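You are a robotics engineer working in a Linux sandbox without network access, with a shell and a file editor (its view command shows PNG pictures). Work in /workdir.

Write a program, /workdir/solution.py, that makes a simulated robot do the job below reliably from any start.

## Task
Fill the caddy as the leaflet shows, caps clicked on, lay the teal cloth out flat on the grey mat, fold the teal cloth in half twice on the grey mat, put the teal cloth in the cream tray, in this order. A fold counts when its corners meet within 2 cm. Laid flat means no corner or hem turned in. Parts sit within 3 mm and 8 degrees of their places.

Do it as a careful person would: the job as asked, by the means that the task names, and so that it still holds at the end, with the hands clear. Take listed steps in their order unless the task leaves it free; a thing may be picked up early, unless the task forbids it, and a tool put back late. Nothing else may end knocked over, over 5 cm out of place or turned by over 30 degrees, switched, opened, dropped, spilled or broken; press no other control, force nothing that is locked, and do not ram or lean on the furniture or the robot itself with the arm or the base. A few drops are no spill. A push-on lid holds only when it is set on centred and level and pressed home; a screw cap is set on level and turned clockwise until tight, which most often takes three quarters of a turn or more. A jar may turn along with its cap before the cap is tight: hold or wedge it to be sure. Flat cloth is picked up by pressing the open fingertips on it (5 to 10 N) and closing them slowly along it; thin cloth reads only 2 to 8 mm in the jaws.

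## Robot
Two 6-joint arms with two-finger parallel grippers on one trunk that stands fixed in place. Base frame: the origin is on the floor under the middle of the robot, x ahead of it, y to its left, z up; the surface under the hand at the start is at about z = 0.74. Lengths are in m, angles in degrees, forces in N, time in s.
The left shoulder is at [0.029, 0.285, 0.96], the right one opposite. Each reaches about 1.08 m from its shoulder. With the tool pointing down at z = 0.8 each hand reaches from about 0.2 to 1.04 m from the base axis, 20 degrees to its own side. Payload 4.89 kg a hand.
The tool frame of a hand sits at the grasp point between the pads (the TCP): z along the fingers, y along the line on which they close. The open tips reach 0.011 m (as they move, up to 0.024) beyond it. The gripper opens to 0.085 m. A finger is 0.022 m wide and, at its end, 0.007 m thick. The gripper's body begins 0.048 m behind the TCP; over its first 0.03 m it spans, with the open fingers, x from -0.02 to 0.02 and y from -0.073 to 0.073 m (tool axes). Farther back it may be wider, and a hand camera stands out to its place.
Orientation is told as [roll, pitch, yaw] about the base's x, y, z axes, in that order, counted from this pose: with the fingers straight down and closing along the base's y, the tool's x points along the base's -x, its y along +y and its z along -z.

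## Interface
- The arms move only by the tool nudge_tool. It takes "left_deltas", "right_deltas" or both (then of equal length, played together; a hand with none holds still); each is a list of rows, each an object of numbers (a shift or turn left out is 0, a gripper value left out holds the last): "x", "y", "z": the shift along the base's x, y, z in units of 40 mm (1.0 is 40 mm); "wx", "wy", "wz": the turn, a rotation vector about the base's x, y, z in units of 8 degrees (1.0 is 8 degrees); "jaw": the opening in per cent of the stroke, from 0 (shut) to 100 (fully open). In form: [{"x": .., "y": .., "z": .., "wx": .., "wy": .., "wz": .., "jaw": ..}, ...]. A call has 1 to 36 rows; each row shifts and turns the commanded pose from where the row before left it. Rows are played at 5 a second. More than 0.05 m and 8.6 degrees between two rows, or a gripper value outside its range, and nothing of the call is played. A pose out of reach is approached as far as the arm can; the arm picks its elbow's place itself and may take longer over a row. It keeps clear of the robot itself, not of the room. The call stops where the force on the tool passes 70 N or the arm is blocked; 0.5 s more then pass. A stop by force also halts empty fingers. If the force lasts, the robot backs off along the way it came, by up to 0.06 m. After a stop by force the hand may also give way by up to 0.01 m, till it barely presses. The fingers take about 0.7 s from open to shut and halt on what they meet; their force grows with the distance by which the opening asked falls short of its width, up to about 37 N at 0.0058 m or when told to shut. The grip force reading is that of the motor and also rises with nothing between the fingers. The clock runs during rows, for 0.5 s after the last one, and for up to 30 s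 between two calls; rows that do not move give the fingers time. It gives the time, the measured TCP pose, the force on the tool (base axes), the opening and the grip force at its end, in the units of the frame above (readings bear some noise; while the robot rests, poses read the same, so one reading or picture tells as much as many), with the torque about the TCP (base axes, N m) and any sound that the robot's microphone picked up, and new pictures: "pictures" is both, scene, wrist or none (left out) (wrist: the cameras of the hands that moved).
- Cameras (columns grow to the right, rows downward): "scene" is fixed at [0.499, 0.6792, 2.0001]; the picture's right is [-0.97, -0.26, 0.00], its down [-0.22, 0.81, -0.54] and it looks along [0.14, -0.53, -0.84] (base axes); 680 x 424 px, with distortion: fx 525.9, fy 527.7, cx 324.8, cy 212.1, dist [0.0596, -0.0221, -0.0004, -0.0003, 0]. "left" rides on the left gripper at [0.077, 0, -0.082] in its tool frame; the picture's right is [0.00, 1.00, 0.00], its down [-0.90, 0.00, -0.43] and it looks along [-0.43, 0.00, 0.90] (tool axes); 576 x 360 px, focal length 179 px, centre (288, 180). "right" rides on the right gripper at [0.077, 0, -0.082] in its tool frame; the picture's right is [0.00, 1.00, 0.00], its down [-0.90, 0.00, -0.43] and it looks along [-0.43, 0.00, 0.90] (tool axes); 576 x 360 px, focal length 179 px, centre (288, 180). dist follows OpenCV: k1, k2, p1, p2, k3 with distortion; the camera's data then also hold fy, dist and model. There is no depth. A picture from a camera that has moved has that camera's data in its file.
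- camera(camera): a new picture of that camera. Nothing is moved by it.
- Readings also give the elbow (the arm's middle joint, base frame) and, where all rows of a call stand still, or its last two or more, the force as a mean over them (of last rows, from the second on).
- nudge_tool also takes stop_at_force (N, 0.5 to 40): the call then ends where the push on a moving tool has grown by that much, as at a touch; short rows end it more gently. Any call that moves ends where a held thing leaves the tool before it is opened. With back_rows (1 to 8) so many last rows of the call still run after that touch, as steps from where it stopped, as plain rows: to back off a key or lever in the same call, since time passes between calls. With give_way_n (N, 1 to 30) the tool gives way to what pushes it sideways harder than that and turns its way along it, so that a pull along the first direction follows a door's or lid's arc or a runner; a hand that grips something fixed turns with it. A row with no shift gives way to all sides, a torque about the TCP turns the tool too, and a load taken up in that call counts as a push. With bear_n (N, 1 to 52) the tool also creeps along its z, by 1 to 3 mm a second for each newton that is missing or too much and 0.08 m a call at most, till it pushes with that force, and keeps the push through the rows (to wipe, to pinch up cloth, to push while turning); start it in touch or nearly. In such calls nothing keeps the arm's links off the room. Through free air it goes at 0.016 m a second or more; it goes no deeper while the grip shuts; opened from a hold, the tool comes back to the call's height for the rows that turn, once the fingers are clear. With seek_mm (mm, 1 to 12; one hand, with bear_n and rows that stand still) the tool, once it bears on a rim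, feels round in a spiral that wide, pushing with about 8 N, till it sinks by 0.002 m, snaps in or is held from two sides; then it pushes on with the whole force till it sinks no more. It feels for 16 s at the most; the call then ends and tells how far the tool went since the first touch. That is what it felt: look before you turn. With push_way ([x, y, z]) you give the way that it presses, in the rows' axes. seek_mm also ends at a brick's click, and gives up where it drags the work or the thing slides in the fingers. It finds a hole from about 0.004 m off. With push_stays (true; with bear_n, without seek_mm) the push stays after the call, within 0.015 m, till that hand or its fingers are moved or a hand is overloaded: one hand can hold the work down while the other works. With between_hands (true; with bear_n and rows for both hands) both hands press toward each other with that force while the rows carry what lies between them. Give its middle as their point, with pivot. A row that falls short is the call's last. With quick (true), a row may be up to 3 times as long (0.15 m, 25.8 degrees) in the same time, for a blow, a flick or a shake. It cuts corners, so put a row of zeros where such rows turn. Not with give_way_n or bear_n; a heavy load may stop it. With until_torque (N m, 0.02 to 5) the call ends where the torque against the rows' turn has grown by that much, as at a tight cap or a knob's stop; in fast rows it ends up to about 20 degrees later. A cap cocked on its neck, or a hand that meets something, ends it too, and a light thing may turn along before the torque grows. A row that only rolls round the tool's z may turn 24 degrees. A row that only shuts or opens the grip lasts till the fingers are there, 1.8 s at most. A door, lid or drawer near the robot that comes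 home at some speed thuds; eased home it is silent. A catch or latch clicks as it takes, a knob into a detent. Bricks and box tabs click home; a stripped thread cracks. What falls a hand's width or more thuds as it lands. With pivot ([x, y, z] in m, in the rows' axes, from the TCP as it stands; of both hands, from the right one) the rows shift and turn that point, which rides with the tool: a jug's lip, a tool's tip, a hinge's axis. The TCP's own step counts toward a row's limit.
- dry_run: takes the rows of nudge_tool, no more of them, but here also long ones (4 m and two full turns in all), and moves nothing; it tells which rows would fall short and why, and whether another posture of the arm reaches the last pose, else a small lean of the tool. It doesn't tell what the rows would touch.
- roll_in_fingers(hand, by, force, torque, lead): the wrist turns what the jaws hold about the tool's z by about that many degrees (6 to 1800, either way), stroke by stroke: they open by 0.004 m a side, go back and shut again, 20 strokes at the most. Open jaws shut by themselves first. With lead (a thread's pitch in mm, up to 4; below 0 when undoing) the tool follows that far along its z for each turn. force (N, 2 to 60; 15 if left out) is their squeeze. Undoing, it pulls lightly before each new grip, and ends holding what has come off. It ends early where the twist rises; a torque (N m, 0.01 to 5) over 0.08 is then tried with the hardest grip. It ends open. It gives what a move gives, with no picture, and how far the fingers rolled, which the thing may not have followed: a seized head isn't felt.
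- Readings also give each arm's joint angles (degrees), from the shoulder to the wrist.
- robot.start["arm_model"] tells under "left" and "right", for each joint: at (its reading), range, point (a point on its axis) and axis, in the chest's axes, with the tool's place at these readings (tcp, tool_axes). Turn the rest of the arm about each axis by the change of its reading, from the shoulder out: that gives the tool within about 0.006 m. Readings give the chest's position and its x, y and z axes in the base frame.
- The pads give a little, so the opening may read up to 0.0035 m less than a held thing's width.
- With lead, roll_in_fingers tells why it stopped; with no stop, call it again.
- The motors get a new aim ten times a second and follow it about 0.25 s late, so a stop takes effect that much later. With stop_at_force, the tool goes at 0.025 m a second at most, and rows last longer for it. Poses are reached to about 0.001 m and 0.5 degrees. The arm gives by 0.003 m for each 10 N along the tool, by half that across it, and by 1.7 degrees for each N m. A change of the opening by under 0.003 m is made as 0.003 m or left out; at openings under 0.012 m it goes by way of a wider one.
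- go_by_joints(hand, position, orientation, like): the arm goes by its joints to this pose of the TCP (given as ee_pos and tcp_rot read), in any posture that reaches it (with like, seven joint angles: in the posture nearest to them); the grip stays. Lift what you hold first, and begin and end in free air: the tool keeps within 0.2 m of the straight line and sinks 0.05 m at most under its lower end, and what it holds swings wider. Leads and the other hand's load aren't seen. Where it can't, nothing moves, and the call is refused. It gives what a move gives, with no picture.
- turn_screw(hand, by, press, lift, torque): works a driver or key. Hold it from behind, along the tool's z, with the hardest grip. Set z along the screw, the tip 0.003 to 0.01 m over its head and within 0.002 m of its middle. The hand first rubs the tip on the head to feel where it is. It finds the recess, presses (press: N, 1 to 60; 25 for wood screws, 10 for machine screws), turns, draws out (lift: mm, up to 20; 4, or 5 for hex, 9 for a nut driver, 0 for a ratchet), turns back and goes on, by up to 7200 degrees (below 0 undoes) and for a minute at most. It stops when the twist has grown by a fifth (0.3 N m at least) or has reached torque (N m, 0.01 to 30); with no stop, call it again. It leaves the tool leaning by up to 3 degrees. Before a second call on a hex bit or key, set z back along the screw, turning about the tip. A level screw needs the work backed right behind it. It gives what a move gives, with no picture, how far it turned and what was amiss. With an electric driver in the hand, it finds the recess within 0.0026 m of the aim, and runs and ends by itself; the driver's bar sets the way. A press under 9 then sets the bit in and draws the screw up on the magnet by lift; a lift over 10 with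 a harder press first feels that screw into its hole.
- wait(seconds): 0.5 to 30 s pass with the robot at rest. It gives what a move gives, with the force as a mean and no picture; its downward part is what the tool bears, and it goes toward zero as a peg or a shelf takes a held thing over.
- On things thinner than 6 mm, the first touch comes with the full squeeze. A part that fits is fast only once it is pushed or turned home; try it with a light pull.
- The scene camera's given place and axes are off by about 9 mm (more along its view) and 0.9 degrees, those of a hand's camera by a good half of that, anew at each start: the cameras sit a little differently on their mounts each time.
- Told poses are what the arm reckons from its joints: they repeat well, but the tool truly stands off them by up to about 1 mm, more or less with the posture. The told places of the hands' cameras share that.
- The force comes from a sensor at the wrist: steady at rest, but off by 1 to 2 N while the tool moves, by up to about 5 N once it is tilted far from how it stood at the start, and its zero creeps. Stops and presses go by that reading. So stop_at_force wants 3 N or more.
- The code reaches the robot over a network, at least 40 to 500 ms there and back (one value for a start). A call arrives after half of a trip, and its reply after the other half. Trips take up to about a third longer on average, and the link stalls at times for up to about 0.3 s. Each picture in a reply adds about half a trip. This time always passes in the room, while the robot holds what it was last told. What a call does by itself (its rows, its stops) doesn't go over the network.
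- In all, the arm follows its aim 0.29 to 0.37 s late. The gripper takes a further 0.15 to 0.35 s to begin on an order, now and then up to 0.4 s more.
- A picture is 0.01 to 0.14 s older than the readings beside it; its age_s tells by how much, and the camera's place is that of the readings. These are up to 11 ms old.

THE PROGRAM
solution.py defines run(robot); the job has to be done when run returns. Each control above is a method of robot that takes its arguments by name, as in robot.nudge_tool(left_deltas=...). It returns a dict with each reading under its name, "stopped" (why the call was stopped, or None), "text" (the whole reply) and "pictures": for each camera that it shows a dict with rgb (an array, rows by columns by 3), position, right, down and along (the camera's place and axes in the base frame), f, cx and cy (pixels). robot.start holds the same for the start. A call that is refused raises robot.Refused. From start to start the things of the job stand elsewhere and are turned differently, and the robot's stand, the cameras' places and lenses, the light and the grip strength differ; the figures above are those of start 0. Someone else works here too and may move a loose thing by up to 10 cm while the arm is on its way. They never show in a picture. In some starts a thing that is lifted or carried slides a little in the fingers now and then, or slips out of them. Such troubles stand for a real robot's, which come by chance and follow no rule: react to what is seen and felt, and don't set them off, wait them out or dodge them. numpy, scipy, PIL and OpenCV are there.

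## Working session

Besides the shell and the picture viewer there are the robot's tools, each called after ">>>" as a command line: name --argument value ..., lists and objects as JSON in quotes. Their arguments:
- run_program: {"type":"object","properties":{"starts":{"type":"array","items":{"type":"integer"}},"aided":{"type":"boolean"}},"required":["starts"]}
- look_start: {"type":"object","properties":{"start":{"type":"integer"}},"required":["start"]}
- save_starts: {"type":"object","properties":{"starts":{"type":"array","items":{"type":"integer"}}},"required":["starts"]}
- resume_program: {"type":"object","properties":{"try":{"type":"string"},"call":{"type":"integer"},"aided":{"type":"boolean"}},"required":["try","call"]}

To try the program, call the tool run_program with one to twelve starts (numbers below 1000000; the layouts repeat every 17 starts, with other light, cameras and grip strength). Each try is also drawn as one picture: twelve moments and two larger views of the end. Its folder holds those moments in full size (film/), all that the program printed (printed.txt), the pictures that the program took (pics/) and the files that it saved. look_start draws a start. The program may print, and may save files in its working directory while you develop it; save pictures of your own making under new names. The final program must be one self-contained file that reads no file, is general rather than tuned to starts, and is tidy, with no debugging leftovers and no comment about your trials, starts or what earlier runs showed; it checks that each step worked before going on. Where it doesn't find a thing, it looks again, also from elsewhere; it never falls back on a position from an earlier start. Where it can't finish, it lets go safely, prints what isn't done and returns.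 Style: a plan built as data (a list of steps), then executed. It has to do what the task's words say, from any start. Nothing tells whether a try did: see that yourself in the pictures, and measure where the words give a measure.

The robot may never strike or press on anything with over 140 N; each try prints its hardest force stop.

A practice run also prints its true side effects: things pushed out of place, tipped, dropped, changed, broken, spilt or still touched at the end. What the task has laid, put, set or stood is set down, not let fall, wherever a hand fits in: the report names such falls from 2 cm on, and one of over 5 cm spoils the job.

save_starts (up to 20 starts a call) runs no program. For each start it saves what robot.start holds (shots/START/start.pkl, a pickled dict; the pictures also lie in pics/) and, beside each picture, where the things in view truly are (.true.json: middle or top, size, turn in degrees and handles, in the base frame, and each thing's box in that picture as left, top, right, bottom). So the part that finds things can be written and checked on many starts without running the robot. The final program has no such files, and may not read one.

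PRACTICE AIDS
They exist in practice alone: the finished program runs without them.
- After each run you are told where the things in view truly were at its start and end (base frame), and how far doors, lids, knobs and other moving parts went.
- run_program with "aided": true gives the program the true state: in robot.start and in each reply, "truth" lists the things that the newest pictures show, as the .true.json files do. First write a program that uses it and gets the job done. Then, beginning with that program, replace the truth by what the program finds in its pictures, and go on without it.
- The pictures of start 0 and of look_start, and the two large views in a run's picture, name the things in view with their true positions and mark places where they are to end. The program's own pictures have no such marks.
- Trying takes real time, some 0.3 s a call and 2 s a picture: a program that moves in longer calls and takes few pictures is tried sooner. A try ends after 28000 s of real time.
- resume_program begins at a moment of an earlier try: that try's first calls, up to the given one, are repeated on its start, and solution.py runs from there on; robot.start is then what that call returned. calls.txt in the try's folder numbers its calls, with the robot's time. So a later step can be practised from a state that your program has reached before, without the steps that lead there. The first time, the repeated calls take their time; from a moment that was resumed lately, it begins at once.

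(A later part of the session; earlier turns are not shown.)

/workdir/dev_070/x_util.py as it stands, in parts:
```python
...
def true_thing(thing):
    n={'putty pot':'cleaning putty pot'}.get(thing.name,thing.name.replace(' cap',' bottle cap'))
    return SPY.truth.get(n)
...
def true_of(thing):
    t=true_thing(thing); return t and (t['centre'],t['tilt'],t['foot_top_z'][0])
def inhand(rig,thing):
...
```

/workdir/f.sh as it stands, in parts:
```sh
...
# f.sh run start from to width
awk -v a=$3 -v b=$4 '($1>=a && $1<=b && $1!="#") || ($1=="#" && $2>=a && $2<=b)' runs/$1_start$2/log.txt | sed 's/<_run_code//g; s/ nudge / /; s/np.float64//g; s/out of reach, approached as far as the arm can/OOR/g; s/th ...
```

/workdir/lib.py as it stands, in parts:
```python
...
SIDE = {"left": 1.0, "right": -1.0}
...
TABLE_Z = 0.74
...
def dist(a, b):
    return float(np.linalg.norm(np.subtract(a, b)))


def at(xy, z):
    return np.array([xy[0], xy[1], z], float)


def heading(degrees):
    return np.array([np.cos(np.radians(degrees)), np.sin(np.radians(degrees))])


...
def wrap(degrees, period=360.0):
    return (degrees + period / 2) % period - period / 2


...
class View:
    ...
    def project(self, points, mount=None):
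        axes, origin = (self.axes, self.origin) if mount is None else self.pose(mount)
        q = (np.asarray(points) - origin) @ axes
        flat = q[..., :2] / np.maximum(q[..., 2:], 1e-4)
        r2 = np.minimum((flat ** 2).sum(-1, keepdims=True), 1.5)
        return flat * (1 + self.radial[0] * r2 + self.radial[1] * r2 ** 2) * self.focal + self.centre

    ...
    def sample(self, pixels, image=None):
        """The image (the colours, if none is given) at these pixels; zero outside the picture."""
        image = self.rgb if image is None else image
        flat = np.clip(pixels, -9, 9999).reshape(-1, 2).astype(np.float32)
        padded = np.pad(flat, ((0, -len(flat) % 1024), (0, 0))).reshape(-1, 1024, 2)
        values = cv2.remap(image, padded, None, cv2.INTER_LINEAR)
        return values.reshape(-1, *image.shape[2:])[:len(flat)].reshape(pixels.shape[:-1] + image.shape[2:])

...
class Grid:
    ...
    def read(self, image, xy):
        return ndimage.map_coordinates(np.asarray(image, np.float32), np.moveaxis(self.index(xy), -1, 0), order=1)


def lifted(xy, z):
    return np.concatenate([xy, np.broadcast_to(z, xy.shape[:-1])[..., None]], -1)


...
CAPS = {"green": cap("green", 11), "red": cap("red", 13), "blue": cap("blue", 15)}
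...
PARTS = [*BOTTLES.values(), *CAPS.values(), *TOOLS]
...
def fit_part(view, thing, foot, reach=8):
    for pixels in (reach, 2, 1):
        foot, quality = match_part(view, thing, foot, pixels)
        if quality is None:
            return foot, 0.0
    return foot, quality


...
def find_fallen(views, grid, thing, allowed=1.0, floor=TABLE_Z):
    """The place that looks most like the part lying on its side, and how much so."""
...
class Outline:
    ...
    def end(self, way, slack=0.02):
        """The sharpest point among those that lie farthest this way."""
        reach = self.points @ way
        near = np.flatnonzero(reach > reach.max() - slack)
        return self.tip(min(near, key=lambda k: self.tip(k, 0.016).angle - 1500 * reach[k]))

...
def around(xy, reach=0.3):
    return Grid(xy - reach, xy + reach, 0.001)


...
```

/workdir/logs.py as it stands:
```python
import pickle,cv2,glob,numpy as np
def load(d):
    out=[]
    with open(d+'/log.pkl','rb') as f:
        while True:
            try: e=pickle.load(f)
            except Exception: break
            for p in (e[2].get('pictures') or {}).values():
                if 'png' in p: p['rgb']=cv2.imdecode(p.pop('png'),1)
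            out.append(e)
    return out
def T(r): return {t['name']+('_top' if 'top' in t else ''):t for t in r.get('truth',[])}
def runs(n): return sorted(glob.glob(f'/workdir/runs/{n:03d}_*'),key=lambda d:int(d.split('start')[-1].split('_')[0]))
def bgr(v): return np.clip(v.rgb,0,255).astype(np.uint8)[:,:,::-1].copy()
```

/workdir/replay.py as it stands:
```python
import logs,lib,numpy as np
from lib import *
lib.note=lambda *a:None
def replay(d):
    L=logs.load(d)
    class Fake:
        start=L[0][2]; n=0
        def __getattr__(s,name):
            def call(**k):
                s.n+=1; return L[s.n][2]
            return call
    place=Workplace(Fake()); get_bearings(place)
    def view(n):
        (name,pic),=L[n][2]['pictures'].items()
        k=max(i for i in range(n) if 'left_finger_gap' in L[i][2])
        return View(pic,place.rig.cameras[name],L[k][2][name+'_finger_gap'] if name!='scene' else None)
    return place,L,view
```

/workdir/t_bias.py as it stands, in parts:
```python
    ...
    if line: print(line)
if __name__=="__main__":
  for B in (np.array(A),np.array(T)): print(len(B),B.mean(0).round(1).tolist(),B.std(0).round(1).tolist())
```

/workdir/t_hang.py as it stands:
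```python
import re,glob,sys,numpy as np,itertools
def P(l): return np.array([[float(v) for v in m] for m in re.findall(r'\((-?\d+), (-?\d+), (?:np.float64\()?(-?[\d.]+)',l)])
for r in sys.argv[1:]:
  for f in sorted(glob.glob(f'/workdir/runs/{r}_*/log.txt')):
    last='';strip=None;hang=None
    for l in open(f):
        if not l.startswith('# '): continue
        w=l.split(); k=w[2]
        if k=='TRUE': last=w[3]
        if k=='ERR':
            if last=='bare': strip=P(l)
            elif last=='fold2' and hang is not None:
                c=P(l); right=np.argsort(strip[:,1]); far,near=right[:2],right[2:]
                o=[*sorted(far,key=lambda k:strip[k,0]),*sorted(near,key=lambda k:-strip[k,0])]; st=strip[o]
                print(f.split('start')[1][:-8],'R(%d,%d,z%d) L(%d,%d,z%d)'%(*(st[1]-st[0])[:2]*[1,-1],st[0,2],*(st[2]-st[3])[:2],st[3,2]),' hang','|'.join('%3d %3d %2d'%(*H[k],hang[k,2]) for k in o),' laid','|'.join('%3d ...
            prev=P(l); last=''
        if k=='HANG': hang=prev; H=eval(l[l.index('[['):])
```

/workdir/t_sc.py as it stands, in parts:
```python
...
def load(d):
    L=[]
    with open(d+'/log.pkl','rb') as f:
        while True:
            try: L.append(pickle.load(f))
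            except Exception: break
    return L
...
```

```bash
cd /workdir; for s in 17 18 19 20 21 23 24 26 28 29 32 33; do echo "== $s"; grep -E "^# .*(STATE|LOOK|tip_up|set |spot|FINAL|Error|Failed)" runs/071_start$s/log.txt | sed 's/array//g; s/np.float64//g' | cut -c1-170; done
```

```text
== 17
# 48 STATE [('green cap', (90, ([ 0.742, -0.449,  0.751]))), ('screen spray bottle', (90, ([ 0.628, -0.367,  0.757])))]
# 58 LOOK green cap 90 [ 0.742 -0.449  0.751] 166.0 fallen [ 0.742 -0.449  0.751] 165.0 0.92 standing 0.9
# 60 spot -0.001 [ 0.8827 -0.5342] 75
# 64 tip_up green cap False -15 18.7 0.0092
# 71 LOOK green cap 90 [ 0.742 -0.449  0.751] 166.0 fallen [ 0.741 -0.449  0.751] 165.0 0.92 standing 0.89
# 73 spot -0.001 [ 0.8827 -0.5342] 75
# 77 tip_up green cap False -15 19.0 0.0092
# 84 LOOK green cap 90 [ 0.742 -0.449  0.751] 166.0 fallen [ 0.741 -0.449  0.751] 75.0 0.91 standing 0.89
# 86 spot -0.001 [ 0.8827 -0.5342] 75
# 89 tip_up green cap True -105 0.3 0.0211
# 93 set 0.4 stopped in row 6 (right hand): the force on the tool changed by as much as was asked; the commanded pose now lies on the row's line, as far along as the tool
# 100 LOOK green cap 180 [ 0.883 -0.534  0.75 ] -1.0 fallen [ 0.884 -0.534  0.751] 135.0 0.87 standing 0.91
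# 102 spot 0.002 [ 0.8827 -0.5342] 75
# 105 tip_up green cap True -38 0.7 0.0215
# 108 set 2.0 stopped in row 6 (right hand): the force on the tool changed by as much as was asked; the commanded pose now lies on the row's line, as far along as the too
# 115 LOOK green cap 90 [ 0.881 -0.535  0.751] 166.0 fallen [ 0.881 -0.535  0.751] 75.0 0.91 standing 0.9
# 117 spot 0.002 [ 0.8827 -0.5342] 75
# 120 tip_up green cap True 75 -0.4 0.0211
# 123 set 0.2 stopped in row 7 (right hand): the force on the tool changed by as much as was asked; the commanded pose now lies on the row's line, as far along as the too
# 130 LOOK screen spray bottle 90 [ 0.628 -0.367  0.757] 117.0 fallen [ 0.626 -0.368  0.757] 210.0 0.88 standing 0.54
# 130 spot -0.004 [ 0.6826 -0.4145] 90
# 133 tip_up screen spray bottle False 30 -0.4 0.0337
# 136 set -0.2 stopped in row 6 (right hand): the force on the tool changed by as much as was asked; the commanded pose now lies on the row's line, as far along as the to
# 143 LOOK screen spray bottle 90 [ 0.684 -0.419  0.757] -180.0 fallen [ 0.684 -0.42   0.757] 270.0 0.9 standing 0.52
# 143 spot -0.003 [ 0.6826 -0.4145] 90
# 146 tip_up screen spray bottle False 90 -0.5 0.0327
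# 149 set 0.2 stopped in row 6 (right hand): the force on the tool changed by as much as was asked; the commanded pose now lies on the row's line, as far along as the too
# 156 LOOK screen spray bottle 90 [ 0.683 -0.42   0.757] -180.0 fallen [ 0.682 -0.422  0.757] 270.0 0.9 standing 0.52
# 156 spot -0.003 [ 0.6826 -0.4145] 90
# 159 tip_up screen spray bottle False 90 0.1 0.0333
# 162 set 0.2 stopped in row 6 (right hand): the force on the tool changed by as much as was asked; the commanded pose now lies on the row's line, as far along as the too
# 169 LOOK screen spray bottle 90 [ 0.685 -0.419  0.757] -180.0 fallen [ 0.685 -0.421  0.757] 270.0 0.9 standing 0.53
# 169 spot -0.003 [ 0.6826 -0.4145] 90
# 172 tip_up screen spray bottle False 90 0.1 0.0333
# 175 set 0.0 stopped in row 6 (right hand): the force on the tool changed by as much as was asked; the commanded pose now lies on the row's line, as far along as the too
# 180 FINAL [('green cap', (0, ([ 0.882, -0.533,  0.75 ]))), ('screen spray bottle', (90, ([ 0.685, -0.419,  0.757])))]
== 18
# 48 STATE [('red cap', (90, ([ 0.405, -2.026,  0.013]))), ('air blower', (90, ([ 0.742, -0.473,  0.76 ])))]
# 58 LOOK air blower 90 [ 0.742 -0.473  0.76 ] 92.0 fallen [ 0.742 -0.473  0.761] 180.0 0.82 standing 0.88
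# 58 spot -0.008 [ 0.8637 -0.4645] 75
# 61 tip_up air blower True 0 0.5 0.0316
# 64 set 1.4 stopped in row 6 (right hand): the force on the tool changed by as much as was asked; the commanded pose now lies on the row's line, as far along as the tool
# 71 LOOK air blower 0 [ 0.863 -0.466  0.781] -120.0 fallen [ 0.876 -0.467  0.761] 352.5 0.75 standing 0.96
# 71 FINAL [('red cap', (90, ([ 0.405, -2.026,  0.013]))), ('air blower', (0, ([ 0.863, -0.466,  0.781])))]
== 19
# 48 STATE [('blue cap', (0, ([ 0.933, -0.498,  0.75 ]))), ('lens polish bottle', (0, ([ 0.708, -0.318,  0.773])))]
# 58 LOOK blue cap 0 [ 0.933 -0.498  0.75 ] -145.0 fallen [ 0.932 -0.5    0.755] 45.0 0.85 standing 0.97
# 62 LOOK lens polish bottle 0 [ 0.708 -0.318  0.773] -30.0 fallen [ 0.713 -0.322  0.753] 315.0 0.45 standing 0.9
# 62 FINAL [('blue cap', (0, ([ 0.933, -0.498,  0.75 ]))), ('lens polish bottle', (0, ([ 0.708, -0.318,  0.773])))]
== 20
# 48 STATE [('green cap', (0, ([ 0.664, -0.321,  0.75 ]))), ('swab tube', (90, ([ 0.937, -0.517,  0.754])))]
# 58 LOOK green cap 0 [ 0.664 -0.321  0.75 ] -124.0 fallen [ 0.663 -0.321  0.751] 135.0 0.91 standing 0.94
# 62 LOOK swab tube 90 [ 0.937 -0.517  0.754] -46.0 fallen [ 0.942 -0.515  0.754] 45.0 0.83 standing 0.54
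# 62 spot 0.024 [ 0.932  -0.5743] -105
# 65 tip_up swab tube False -135 0.3 0.0161
# 72 LOOK swab tube 90 [ 0.871 -0.571  0.754] 100.0 fallen [ 0.872 -0.571  0.754] 7.5 0.87 standing 0.59
# 72 spot 0.025 [ 0.872  -0.5743] -105
# 75 tip_up swab tube False -172 0.4 0.0271
# 78 set -0.1 stopped in row 6 (right hand): the force on the tool changed by as much as was asked; the commanded pose now lies on the row's line, as far along as the too
# 85 LOOK swab tube 90 [ 0.873 -0.571  0.754] 165.0 fallen [ 0.873 -0.569  0.754] 75.0 0.86 standing 0.59
# 85 spot 0.025 [ 0.872  -0.5743] -105
# 88 tip_up swab tube True -105 -0.1 0.0271
# 91 set 2.7 stopped in row 6 (right hand): the force on the tool changed by as much as was asked; the commanded pose now lies on the row's line, as far along as the tool
# 98 LOOK swab tube 0 [ 0.871 -0.574  0.767] -120.0 fallen [ 0.871 -0.573  0.754] 195.0 0.55 standing 0.72
# 98 FINAL [('green cap', (0, ([ 0.664, -0.321,  0.75 ]))), ('swab tube', (0, ([ 0.871, -0.574,  0.767])))]
== 21
# 48 STATE [('lens brush', (90, ([ 0.672, -0.323,  0.751]))), ('red cap', (180, ([ 0.702, -0.344,  0.75 ])))]
# 58 LOOK lens brush 90 [ 0.672 -0.323  0.751] 150.0 fallen [ 0.671 -0.322  0.751] 240.0 0.73 standing 0.0
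# 58 spot 0.006 [ 0.7319 -0.5243] -90
# 62 tip_up lens brush False 60 6.1 0.0188
# 69 LOOK lens brush 90 [ 0.668 -0.322  0.751] 150.0 fallen [ 0.668 -0.32   0.751] 240.0 0.73 standing 0.0
# 69 spot 0.006 [ 0.7319 -0.5243] -90
# 72 tip_up lens brush False 60 -0.2 0.0221
# 81 LOOK lens brush 90 [ 0.741 -0.505  0.751] 177.0 fallen [ 0.739 -0.505  0.751] 90.0 0.75 standing 0.0
# 81 spot 0.01 [ 0.7319 -0.5243] -90
# 84 tip_up lens brush True -90 0.2 0.0213
# 87 set 0.6 stopped in row 6 (right hand): the force on the tool changed by as much as was asked; the commanded pose now lies on the row's line, as far along as the tool
# 94 LOOK lens brush 0 [ 0.732 -0.524  0.775] 103.0 fallen [ 0.729 -0.544  0.751] 90.0 0.35 standing 0.0
# 96 LOOK red cap 180 [ 0.703 -0.348  0.75 ] 100.0 fallen [ 0.703 -0.347  0.753] 82.5 0.82 standing 0.87
# 98 spot -0.009 [ 0.7122 -0.3842] 90
# 101 tip_up red cap True 15 0.1 0.0255
# 104 set 13.5 stopped in row 3 (right hand): the force on the tool changed by as much as was asked; the commanded pose now lies on the row's line, as far along as the to
# 111 LOOK red cap 90 [ 0.718 -0.384  0.753] 175.0 fallen [ 0.718 -0.383  0.753] 82.5 0.91 standing 0.89
# 113 spot -0.009 [ 0.7122 -0.3842] 90
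# 116 tip_up red cap False 82 0.3 0.0252
# 119 set 0.1 stopped in row 6 (right hand): the force on the tool changed by as much as was asked; the commanded pose now lies on the row's line, as far along as the too
# 126 LOOK red cap 90 [ 0.713 -0.38   0.753] 180.0 fallen [ 0.713 -0.38   0.753] 97.5 0.9 standing 0.89
# 128 spot -0.009 [ 0.7122 -0.3842] 90
# 131 tip_up red cap False 98 0.6 0.0252
# 134 set 0.2 stopped in row 6 (right hand): the force on the tool changed by as much as was asked; the commanded pose now lies on the row's line, as far along as the too
# 141 LOOK red cap 90 [ 0.713 -0.38   0.753] -179.0 fallen [ 0.712 -0.379  0.753] 90.0 0.91 standing 0.91
# 143 spot -0.009 [ 0.7122 -0.3842] 90
# 146 tip_up red cap False 90 -0.1 0.0255
# 149 set -0.3 stopped in row 6 (right hand): the force on the tool changed by as much as was asked; the commanded pose now lies on the row's line, as far along as the to
# 156 LOOK red cap 90 [ 0.71  -0.382  0.753] -179.0 fallen [ 0.709 -0.381  0.753] 90.0 0.91 standing 0.91
# 158 spot -0.009 [ 0.7122 -0.3842] 90
# 161 tip_up red cap False 90 -0.1 0.026
# 164 set 0.1 stopped in row 6 (right hand): the force on the tool changed by as much as was asked; the commanded pose now lies on the row's line, as far along as the too
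# 169 FINAL [('lens brush', (0, ([ 0.732, -0.524,  0.775]))), ('red cap', (90, ([ 0.709, -0.38 ,  0.753])))]
== 23
# 48 STATE [('lens polish bottle', (0, ([ 0.742, -0.323,  0.773]))), ('lens brush', (90, ([ 0.789, -0.557,  0.751])))]
# 58 LOOK lens polish bottle 0 [ 0.742 -0.323  0.773] -28.0 fallen [ 0.723 -0.31   0.753] 330.0 0.5 standing 0.86
# 60 LOOK lens brush 90 [ 0.789 -0.557  0.751] -1.0 fallen [ 0.793 -0.559  0.751] 82.5 0.74 standing 0.0
# 60 spot 0.003 [ 0.7545 -0.5251] -105
# 63 tip_up lens brush True -98 0.3 0.0216
# 66 set -0.3 stopped in row 6 (right hand): the force on the tool changed by as much as was asked; the commanded pose now lies on the row's line, as far along as the too
# 73 LOOK lens brush 0 [ 0.754 -0.525  0.775] -31.0 fallen [ 0.751 -0.545  0.751] 67.5 0.35 standing 0.0
# 73 FINAL [('lens polish bottle', (0, ([ 0.742, -0.323,  0.773]))), ('lens brush', (0, ([ 0.754, -0.525,  0.775])))]
== 24
# 48 STATE [('air blower', (0, ([ 0.724, -0.198,  0.781]))), ('blue cap', (180, ([ 0.62 , -0.289,  0.75 ])))]
# 58 LOOK air blower 0 [ 0.724 -0.198  0.781] 17.0 fallen [ 0.737 -0.2    0.761] 345.0 0.76 standing 0.97
# 60 LOOK blue cap 180 [ 0.62  -0.289  0.75 ] 142.0 fallen [ 0.623 -0.29   0.755] 135.0 0.85 standing 0.96
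# 62 spot 0.02 [ 0.7734 -0.4749] -105
# 66 tip_up blue cap True 0 0.1 0.0297
# 69 set 1.4 stopped in row 6 (right hand): the force on the tool changed by as much as was asked; the commanded pose now lies on the row's line, as far along as the tool
# 76 LOOK blue cap 90 [ 0.776 -0.475  0.755] -15.0 fallen [ 0.777 -0.474  0.755] 75.0 0.93 standing 0.89
# 78 spot 0.025 [ 0.7734 -0.4749] -105
# 81 tip_up blue cap True -105 -0.0 0.0297
# 84 set 1.2 stopped in row 6 (right hand): the force on the tool changed by as much as was asked; the commanded pose now lies on the row's line, as far along as the tool
# 91 LOOK blue cap 0 [ 0.772 -0.475  0.75 ] -56.0 fallen [ 0.772 -0.475  0.755] 45.0 0.85 standing 0.96
# 93 FINAL [('air blower', (0, ([ 0.724, -0.198,  0.781]))), ('blue cap', (0, ([ 0.772, -0.475,  0.75 ])))]
== 26
# 41 STATE [('red cap', (0, ([ 0.707, -0.256,  0.75 ]))), ('putty pot', (0, ([ 0.59 , -0.256,  0.761])))]
# 51 LOOK red cap 0 [ 0.707 -0.256  0.75 ] -178.0 fallen [ 0.707 -0.257  0.753] 45.0 0.86 standing 0.94
# 55 LOOK putty pot 0 [ 0.59  -0.256  0.761] -137.0 fallen [ 0.59  -0.256  0.759] 45.0 0.92 standing 0.94
# 55 FINAL [('red cap', (0, ([ 0.707, -0.256,  0.75 ]))), ('putty pot', (0, ([ 0.59 , -0.256,  0.761])))]
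== 28
# 48 STATE [('putty pot', (3, ([ 0.607, -0.242,  0.762]))), ('air blower', (90, ([ 0.742, -0.391,  0.76 ])))]
# 58 LOOK putty pot 3 [ 0.607 -0.242  0.762] -52.0 fallen [ 0.606 -0.244  0.759] 330.0 0.89 standing 0.89
# 60 LOOK air blower 90 [ 0.742 -0.391  0.76 ] 126.0 fallen [ 0.743 -0.39   0.761] 37.5 0.8 standing 0.85
# 60 spot 0.021 [ 0.822  -0.5758] -105
# 63 tip_up air blower False -142 0.3 0.0323
# 66 set 2.4 stopped in row 6 (right hand): the force on the tool changed by as much as was asked; the commanded pose now lies on the row's line, as far along as the tool
# 73 LOOK air blower 90 [ 0.824 -0.571  0.76 ] 165.0 fallen [ 0.823 -0.571  0.761] 75.0 0.84 standing 0.87
# 73 spot 0.025 [ 0.822  -0.5758] -105
# 76 tip_up air blower True -105 0.3 0.0323
# 79 set 0.2 stopped in row 6 (right hand): the force on the tool changed by as much as was asked; the commanded pose now lies on the row's line, as far along as the tool
# 86 LOOK air blower 0 [ 0.822 -0.574  0.781] -150.0 fallen [ 0.834 -0.569  0.761] 22.5 0.68 standing 0.97
# 86 FINAL [('putty pot', (3, ([ 0.607, -0.242,  0.762]))), ('air blower', (0, ([ 0.822, -0.574,  0.781])))]
== 29
# 48 STATE [('swab tube', (90, ([ 0.588, -0.495,  0.754]))), ('screen spray bottle', (0, ([ 0.724, -0.366,  0.782])))]
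# 58 LOOK swab tube 90 [ 0.588 -0.495  0.754] -77.0 fallen [ 0.586 -0.496  0.754] 195.0 0.88 standing 0.59
# 58 spot 0.024 [ 0.6225 -0.4735] -90
# 61 tip_up swab tube True 15 0.0 0.0273
# 64 set 2.2 stopped in row 6 (right hand): the force on the tool changed by as much as was asked; the commanded pose now lies on the row's line, as far along as the tool
# 71 LOOK swab tube 0 [ 0.622 -0.473  0.767] -166.0 fallen [ 0.62  -0.474  0.754] 225.0 0.52 standing 0.76
# 73 LOOK screen spray bottle 0 [ 0.724 -0.366  0.782] 167.0 fallen [ 0.705 -0.362  0.757] 165.0 0.5 standing 0.96
# 73 FINAL [('swab tube', (0, ([ 0.622, -0.473,  0.767]))), ('screen spray bottle', (0, ([ 0.724, -0.366,  0.782])))]
== 32
# 48 STATE [('alcohol bottle', (91, ([ 0.456, -0.118,  0.755]))), ('green cap', (90, ([ 0.744, -0.135,  0.751])))]
# 58 LOOK alcohol bottle 91 [ 0.456 -0.118  0.755] 99.0 fallen [ 0.454 -0.119  0.755] 187.5 0.83 standing 0.45
# 58 spot -0.006 [ 0.6618 -0.3757] 90
# 61 tip_up alcohol bottle True 8 -0.1 0.0289
# 70 LOOK alcohol bottle 90 [ 0.554 -0.319  0.755] 6.0 fallen [ 0.553 -0.317  0.755] 97.5 0.89 standing 0.44
# 70 spot -0.002 [ 0.6618 -0.3757] 90
# 73 tip_up alcohol bottle False -82 -0.0 0.0297
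# 76 set 0.2 stopped in row 6 (right hand): the force on the tool changed by as much as was asked; the commanded pose now lies on the row's line, as far along as the tool
# 83 LOOK alcohol bottle 90 [ 0.663 -0.381  0.755] -180.0 fallen [ 0.662 -0.383  0.755] 270.0 0.89 standing 0.44
# 83 spot 0.0 [ 0.6618 -0.3757] 90
# 86 tip_up alcohol bottle False 90 -0.1 0.03
# 89 set 0.2 stopped in row 6 (right hand): the force on the tool changed by as much as was asked; the commanded pose now lies on the row's line, as far along as the tool
# 96 LOOK alcohol bottle 90 [ 0.662 -0.38   0.755] 180.0 fallen [ 0.662 -0.382  0.755] 270.0 0.89 standing 0.43
# 96 spot 0.0 [ 0.6618 -0.3757] 90
# 99 tip_up alcohol bottle False 90 -0.5 0.0292
# 103 set 8.0 stopped in row 3 (right hand): the force on the tool changed by as much as was asked; the commanded pose now lies on the row's line, as far along as the too
# 110 LOOK alcohol bottle 90 [ 0.661 -0.38   0.754] -180.0 fallen [ 0.661 -0.383  0.755] 270.0 0.89 standing 0.43
# 110 spot 0.0 [ 0.6618 -0.3757] 90
# 113 tip_up alcohol bottle False 90 0.1 0.0289
# 116 set -0.1 stopped in row 6 (right hand): the force on the tool changed by as much as was asked; the commanded pose now lies on the row's line, as far along as the to
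# 123 LOOK green cap 90 [ 0.744 -0.135  0.751] -62.0 fallen [ 0.745 -0.135  0.751] 30.0 0.92 standing 0.9
# 125 spot -0.017 [ 0.5223 -0.1755] 105
# 128 tip_up green cap False -150 -0.1 0.0219
# 131 set -0.8 stopped in row 6 (right hand): the force on the tool changed by as much as was asked; the commanded pose now lies on the row's line, as far along as the to
# 138 LOOK green cap 90 [ 0.522 -0.171  0.751] -164.0 fallen [ 0.521 -0.171  0.751] 15.0 0.92 standing 0.9
# 140 spot -0.013 [ 0.5223 -0.1755] 105
# 143 tip_up green cap False 15 0.5 0.02
# 146 set -0.5 stopped in row 6 (right hand): the force on the tool changed by as much as was asked; the commanded pose now lies on the row's line, as far along as the to
# 153 LOOK green cap 90 [ 0.52  -0.166  0.751] -75.0 fallen [ 0.52  -0.166  0.751] 105.0 0.91 standing 0.89
# 155 spot -0.013 [ 0.5223 -0.1755] 105
# 158 tip_up green cap False 105 0.2 0.02
# 161 set -0.3 stopped in row 6 (right hand): the force on the tool changed by as much as was asked; the commanded pose now lies on the row's line, as far along as the to
# 166 FINAL [('alcohol bottle', (90, ([ 0.662, -0.379,  0.754]))), ('green cap', (90, ([ 0.518, -0.16 ,  0.751])))]
== 33
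# 48 STATE [('blue cap', (180, ([ 0.316, -0.29 ,  0.75 ]))), ('lens brush', (90, ([ 0.637, -0.523,  0.751])))]
# 58 LOOK blue cap 180 [ 0.316 -0.29   0.75 ] -87.0 fallen [ 0.317 -0.286  0.755] 135.0 0.84 standing 0.96
# 60 spot -0.004 [ 0.3434 -0.3245] 105
# 63 tip_up blue cap False 38 0.6 0.03
# 72 LOOK blue cap 180 [ 0.334 -0.346  0.75 ] 9.0 fallen [ 0.337 -0.342  0.755] 45.0 0.84 standing 0.97
# 74 spot -0.003 [ 0.4631 -0.4647] 75
# 77 tip_up blue cap True -45 118.1 0.0185
# 84 LOOK blue cap 180 [ 0.334 -0.346  0.75 ] 9.0 fallen [ 0.337 -0.342  0.755] 45.0 0.83 standing 0.96
# 86 spot -0.003 [ 0.4631 -0.4647] 75
# 89 tip_up blue cap True -45 118.4 0.0185
# 96 LOOK blue cap 180 [ 0.334 -0.346  0.75 ] 9.0 fallen [ 0.337 -0.344  0.755] 135.0 0.83 standing 0.96
# 98 spot -0.003 [ 0.4631 -0.4647] 75
# 101 tip_up blue cap True -45 118.7 0.0185
# 108 LOOK blue cap 180 [ 0.334 -0.346  0.75 ] 9.0 fallen [ 0.335 -0.342  0.755] 135.0 0.84 standing 0.97
# 110 spot -0.003 [ 0.4631 -0.4647] 75
# 113 tip_up blue cap True -45 118.7 0.0175
# 120 LOOK lens brush 90 [ 0.637 -0.523  0.751] -56.0 fallen [ 0.635 -0.52   0.751] 45.0 0.75 standing 0.37
# 120 spot -0.004 [ 0.4631 -0.4647] 75
# 123 tip_up lens brush False -135 -0.2 0.0212
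# 126 set 0.8 stopped in row 6 (right hand): the force on the tool changed by as much as was asked; the commanded pose now lies on the row's line, as far along as the too
# 133 LOOK lens brush 90 [ 0.455 -0.466  0.751] 165.0 fallen [ 0.457 -0.464  0.751] 255.0 0.75 standing 0.0
# 133 spot -0.0 [ 0.4631 -0.4647] 75
# 136 tip_up lens brush False 75 0.1 0.022
# 139 set -1.0 stopped in row 6 (right hand): the force on the tool changed by as much as was asked; the commanded pose now lies on the row's line, as far along as the to
# 146 LOOK lens brush 90 [ 0.471 -0.475  0.751] 165.0 fallen [ 0.473 -0.473  0.751] 255.0 0.75 standing 0.0
# 146 spot -0.0 [ 0.4631 -0.4647] 75
# 149 tip_up lens brush True 75 -0.2 0.022
# 152 set -5.7 stopped in row 7 (right hand): the force on the tool changed by as much as was asked; the commanded pose now lies on the row's line, as far along as the to
# 159 LOOK lens brush 0 [ 0.465 -0.463  0.775] 76.0 fallen [ 0.484 -0.473  0.751] 142.5 0.35 standing 0.0
# 159 FINAL [('blue cap', (180, ([ 0.334, -0.346,  0.75 ]))), ('lens brush', (0, ([ 0.465, -0.463,  0.775])))]
```

```bash
cd /workdir; sed -n '/^59 /,/^70 /p' runs/071_start32/log.txt | cut -c1-200; sed -n '/^75 /,/^78 /p' runs/071_start33/log.txt | cut -c1-330; cat > t_caps.py <<'E'
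from replay import *
import re,pickle
out=[]
for d in logs.runs(71):
    place,L,view=replay(d); txt=open(d+'/log.txt').read()
    for m in re.finditer(r'^# (\d+) LOOK (.*?) (\d+) \[',txt,re.M):
        n=int(m[1]); thing=next(t for t in PARTS if t.name==m[2])
        name={'putty pot':'cleaning putty pot'}.get(thing.name,thing.name.replace(' cap',' bottle cap'))
        t=logs.T(L[n][2])[name]; vs=[view(n)]
        k=re.search(r'^# (\d+) SIDE',txt[m.end():],re.M)
        if thing in CAPS.values(): vs.append(view(int(k[1])))
        out.append((d[-2:],n,thing.name,t,vs))
pickle.dump(out,open('v/fallen71.pkl','wb'))
tiles=[]
for s,n,name,t,vs in out:
    if 'cap' not in name: continue
    pair=[]
    for v in vs:
        u,w=v.project(np.array(t['centre'])).astype(int); r=22
        pair.append(cv2.resize(np.clip(v.rgb[w-r:w+r,u-r:u+r,::-1],0,255).astype(np.uint8),(132,132),interpolation=cv2.INTER_CUBIC))
    im=np.hstack(pair); cv2.putText(im,f"{s}/{n} t{t['tilt']} y{t['yaw']:.0f}",(2,12),0,.42,(255,255,255)); tiles.append(im)
tiles+=[tiles[0]*0]*(-len(tiles)%5)
cv2.imwrite('v/a.png',np.vstack([np.hstack(tiles[i:i+5]) for i in range(0,len(tiles),5)]))
E
python3 t_caps.py
```

```text
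59 86.9 nudge fly<tip_up  R [0.4501, -0.1196, 0.7963] [0.1, -34.7, 7.5] F[1.1, 0.0, -0.9] g0.0464 0.1 
60 89.1 nudge lower<tip_up  R [0.4502, -0.1193, 0.7689] [0.1, -34.7, 7.5] F[0.8, 0.3, -1.1] g0.0464 0.1 
61 90.7 nudge set_gap<tip_up  R [0.4501, -0.1194, 0.769] [0.1, -34.7, 7.5] F[0.68, -0.05, -1.1] g0.0289 41.8 
# 61 tip_up alcohol bottle True 8 -0.1 0.0289
62 93.1 nudge tip_up  R [0.4502, -0.1196, 0.8647] [0.1, -34.7, 7.5] F[1.0, 0.4, -2.4] g0.0289 41.0 
63 100.5 nudge tip_up  R [0.6611, -0.3622, 0.7961] [-0.6, 54.9, 89.2] F[2.0, 0.8, 1.1] g0.0184 0.0 stopped in row 34 (right hand): the held thing left the tool; the commanded pose is now the measured 
64 101.9 nudge set_gap<let_go  R [0.6611, -0.3624, 0.7957] [-0.6, 54.9, 89.3] F[2.16, 0.82, 1.01] g0.0392 0.1 
65 103.5 nudge shift<let_go  R [0.6607, -0.3625, 0.8439] [-0.6, 54.8, 89.3] F[2.6, 0.1, 0.0] g0.0392 0.2 
66 104.7 nudge shift<let_go  R [0.6609, -0.3623, 0.8852] [-0.6, 54.8, 89.3] F[2.3, 1.0, 0.1] g0.0392 0.0 
67 106.9 nudge tip_up  R [0.6619, -0.3751, 0.9048] [0.1, 0.3, 89.6] F[-0.1, 0.6, 0.5] g0.0392 0.1 
68  camer _run_code<_run_module_as_main scene 
69 110.5 nudge fly<look_from  R [0.6309, -0.3192, 0.8844] [-0.3, -0.1, 0.0] F[0.4, -0.2, 0.8] g0.0848 0.1 
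70  camer look_from<look_down_on right 
75 103.7 nudge fly<tip_up  R [0.3312, -0.3409, 0.8851] [-3.5, -24.0, -29.2] F[-0.4, -0.7, -1.9] g0.0464 0.1 right hand out of reach, approached as far as the arm can: row 6 (row 6: the arm would meet the robot's body; short by 0.001 m and 4.0 degrees)
76 104.6 nudge lower<tip_up  R [0.3313, -0.3409, 0.8851] [-3.6, -24.0, -29.2] F[-0.5, -0.5, -1.9] g0.0464 0.0 right hand out of reach, approached as far as the arm can: row 1 (row 1: the arm would meet the robot's body; short by 0.004 m and 0.0 degrees)
77 106.0 nudge set_gap<tip_up  R [0.3313, -0.3409, 0.8851] [-3.6, -24.0, -29.2] F[-0.38, -0.57, -1.81] g0.0185 0.1 
# 77 tip_up blue cap True -45 118.1 0.0185
78 106.9 nudge tip_up  R [0.3313, -0.3409, 0.8851] [-3.6, -24.0, -29.2] F[-0.3, -0.8, -1.9] g0.0185 0.1 right hand out of reach, approached as far as the arm can: row 1 (row 1: the arm would meet the robot's body; short by 0.01 m and 0.0 degrees)
```

View /workdir/v/a.png

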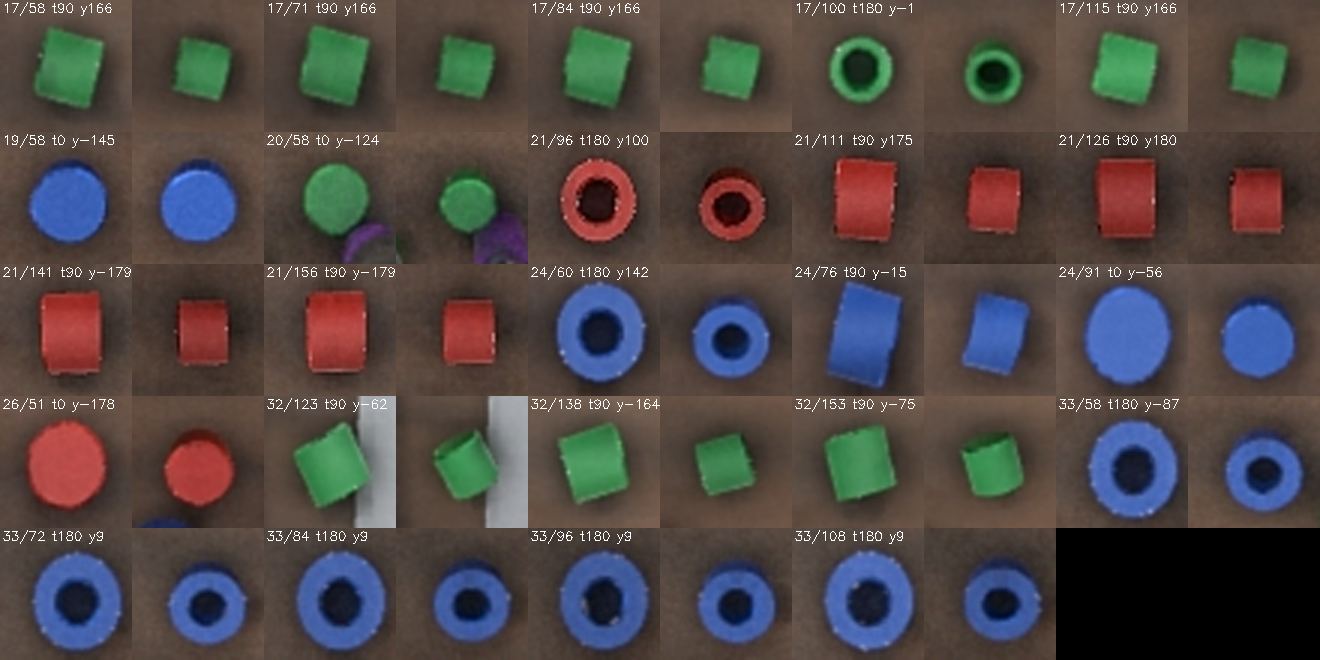

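```bash
cd /workdir; cat > t_caps2.py <<'E'
from replay import *
import re,pickle,os
from multiprocessing import Pool
def get(d):
    place,L,view=replay(d); txt=open(d+'/log.txt').read(); out=[]
    for m in re.finditer(r'^# (\d+) pick (.*?) -?\d+\.\d+ \[',txt,re.M):
        n=int(m[1]); thing=next(t for t in PARTS if t.name==m[2])
        name={'putty pot':'cleaning putty pot'}.get(thing.name,thing.name.replace(' cap',' bottle cap'))
        t=logs.T(L[n][2]).get(name)
        if t and t['foot_top_z'][0]<.742:
            v=view(n); foot,q=fit_part(v,thing,at(t['centre'],TABLE_Z),14)
            if dist(foot[:2],t['centre'][:2])<.01: out.append(measure(d[-3:],n,thing.name,t,[v]))
    return out
def measure(s,n,name,t,vs):
    thing=next(t for t in PARTS if t.name==name); v=vs[0]
    foot,q=fit_part(v,thing,at(t['centre'],TABLE_Z),14)
    f,fq=find_fallen([v],around(foot[:2],.06),thing)
    r=thing.bands[0][2]/1000
    sp=np.array([heading(a) for a in range(0,360,15)])
    top=foot[2]+thing.height
    b=lambda k:v.sample(v.project(lifted(foot[:2]+k*r*sp,top))).max(-1)
    hole=b(.2).mean()/b(.75).mean()
    ring=b(.75)/b(.2).mean(); two=(ring*np.exp(2j*np.radians(np.arange(0,360,15)))).mean()*2
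    return (name,t['tilt'],q,fq,hole,abs(two),wrap(np.degrees(np.angle(two))/2-(t['yaw']+90),180),s,n)
if __name__=='__main__':
    R=[measure(*x) for x in pickle.load(open('v/fallen71.pkl','rb')) if x[2]!='lens brush' or x[3]['tilt']>10]
    with Pool(8) as p:
        for o in p.map(get,logs.runs(70)+logs.runs(44)+logs.runs(43)): R+=o
    pickle.dump(R,open('v/capmeas.pkl','wb'))
    for thing in PARTS:
        for lo,hi in ((0,10),(80,100),(170,181)):
            r=np.array([x[2:7] for x in R if x[0]==thing.name and lo<=x[1]<hi])
            if len(r):
                f=lambda a:f'{a.min():.2f}..{a.max():.2f}'
                print(f'{thing.name:20}',lo,len(r),'q',f(r[:,0]),'fq',f(r[:,1]),'fq-q',f(r[:,1]-r[:,0]),*(('hole',f(r[:,2]),'two',f(r[:,3]),r[:,4].round() if lo==80 else '') if thing.height<.045 else ()))
E
time python3 t_caps2.py
```

```text
lens polish bottle   0 37 q 0.84..0.94 fq 0.43..0.50 fq-q -0.49..-0.37
alcohol bottle       0 36 q 0.86..0.93 fq 0.45..0.52 fq-q -0.47..-0.39
alcohol bottle       80 5 q 0.43..0.45 fq 0.82..0.89 fq-q 0.37..0.46
screen spray bottle  0 37 q 0.93..0.97 fq 0.45..0.54 fq-q -0.51..-0.42
screen spray bottle  80 5 q 0.00..0.54 fq 0.63..0.90 fq-q 0.35..0.63
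green cap            0 36 q 0.93..0.97 fq 0.90..0.91 fq-q -0.06..-0.03 hole 0.98..1.02 two 0.00..0.02 
green cap            80 7 q 0.89..0.90 fq 0.91..0.92 fq-q 0.01..0.03 hole 1.07..1.13 two 0.06..0.09 [ -2.  -1.   8.  14.   2. -10. -10.]
green cap            170 1 q 0.91..0.91 fq 0.87..0.87 fq-q -0.04..-0.04 hole 0.29..0.29 two 0.45..0.45 
red cap              0 41 q 0.91..0.95 fq 0.80..0.87 fq-q -0.13..-0.05 hole 0.99..1.01 two 0.00..0.01 
red cap              80 4 q 0.89..0.91 fq 0.90..0.92 fq-q -0.00..0.03 hole 1.13..1.15 two 0.02..0.07 [10. -3. -1.  6.]
red cap              170 1 q 0.87..0.87 fq 0.82..0.82 fq-q -0.06..-0.06 hole 0.24..0.24 two 0.22..0.22 
blue cap             0 36 q 0.95..0.98 fq 0.85..0.86 fq-q -0.13..-0.10 hole 0.99..1.01 two 0.00..0.02 
blue cap             80 1 q 0.89..0.89 fq 0.93..0.93 fq-q 0.04..0.04 hole 1.31..1.31 two 0.16..0.16 [85.]
blue cap             170 6 q 0.96..0.97 fq 0.83..0.85 fq-q -0.13..-0.11 hole 0.24..0.25 two 0.01..0.05 
putty pot            0 37 q 0.84..0.96 fq 0.90..0.92 fq-q -0.06..0.07 hole 0.99..1.01 two 0.00..0.01 
air blower           0 38 q 0.96..0.97 fq 0.67..0.76 fq-q -0.29..-0.20
air blower           80 3 q 0.85..0.88 fq 0.80..0.84 fq-q -0.05..-0.03
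swab tube            0 38 q 0.63..0.86 fq 0.46..0.55 fq-q -0.35..-0.17
swab tube            80 4 q 0.54..0.59 fq 0.83..0.88 fq-q 0.27..0.28
lens brush           0 34 q 0.88..0.94 fq 0.55..0.66 fq-q -0.36..-0.24
lens brush           80 7 q 0.00..0.37 fq 0.73..0.75 fq-q 0.38..0.75/workdir/t_caps2.py:22: RuntimeWarning: invalid value encountered in scalar divide
  hole=b(.2).mean()/b(.75).mean()
/workdir/t_caps2.py:23: RuntimeWarning: invalid value encountered in divide
  ring=b(.75)/b(.2).mean(); two=(ring*np.exp(2j*np.radians(np.arange(0,360,15)))).mean()*2

real	1m32.312s
user	2m45.247s
sys	0m2.810s
```

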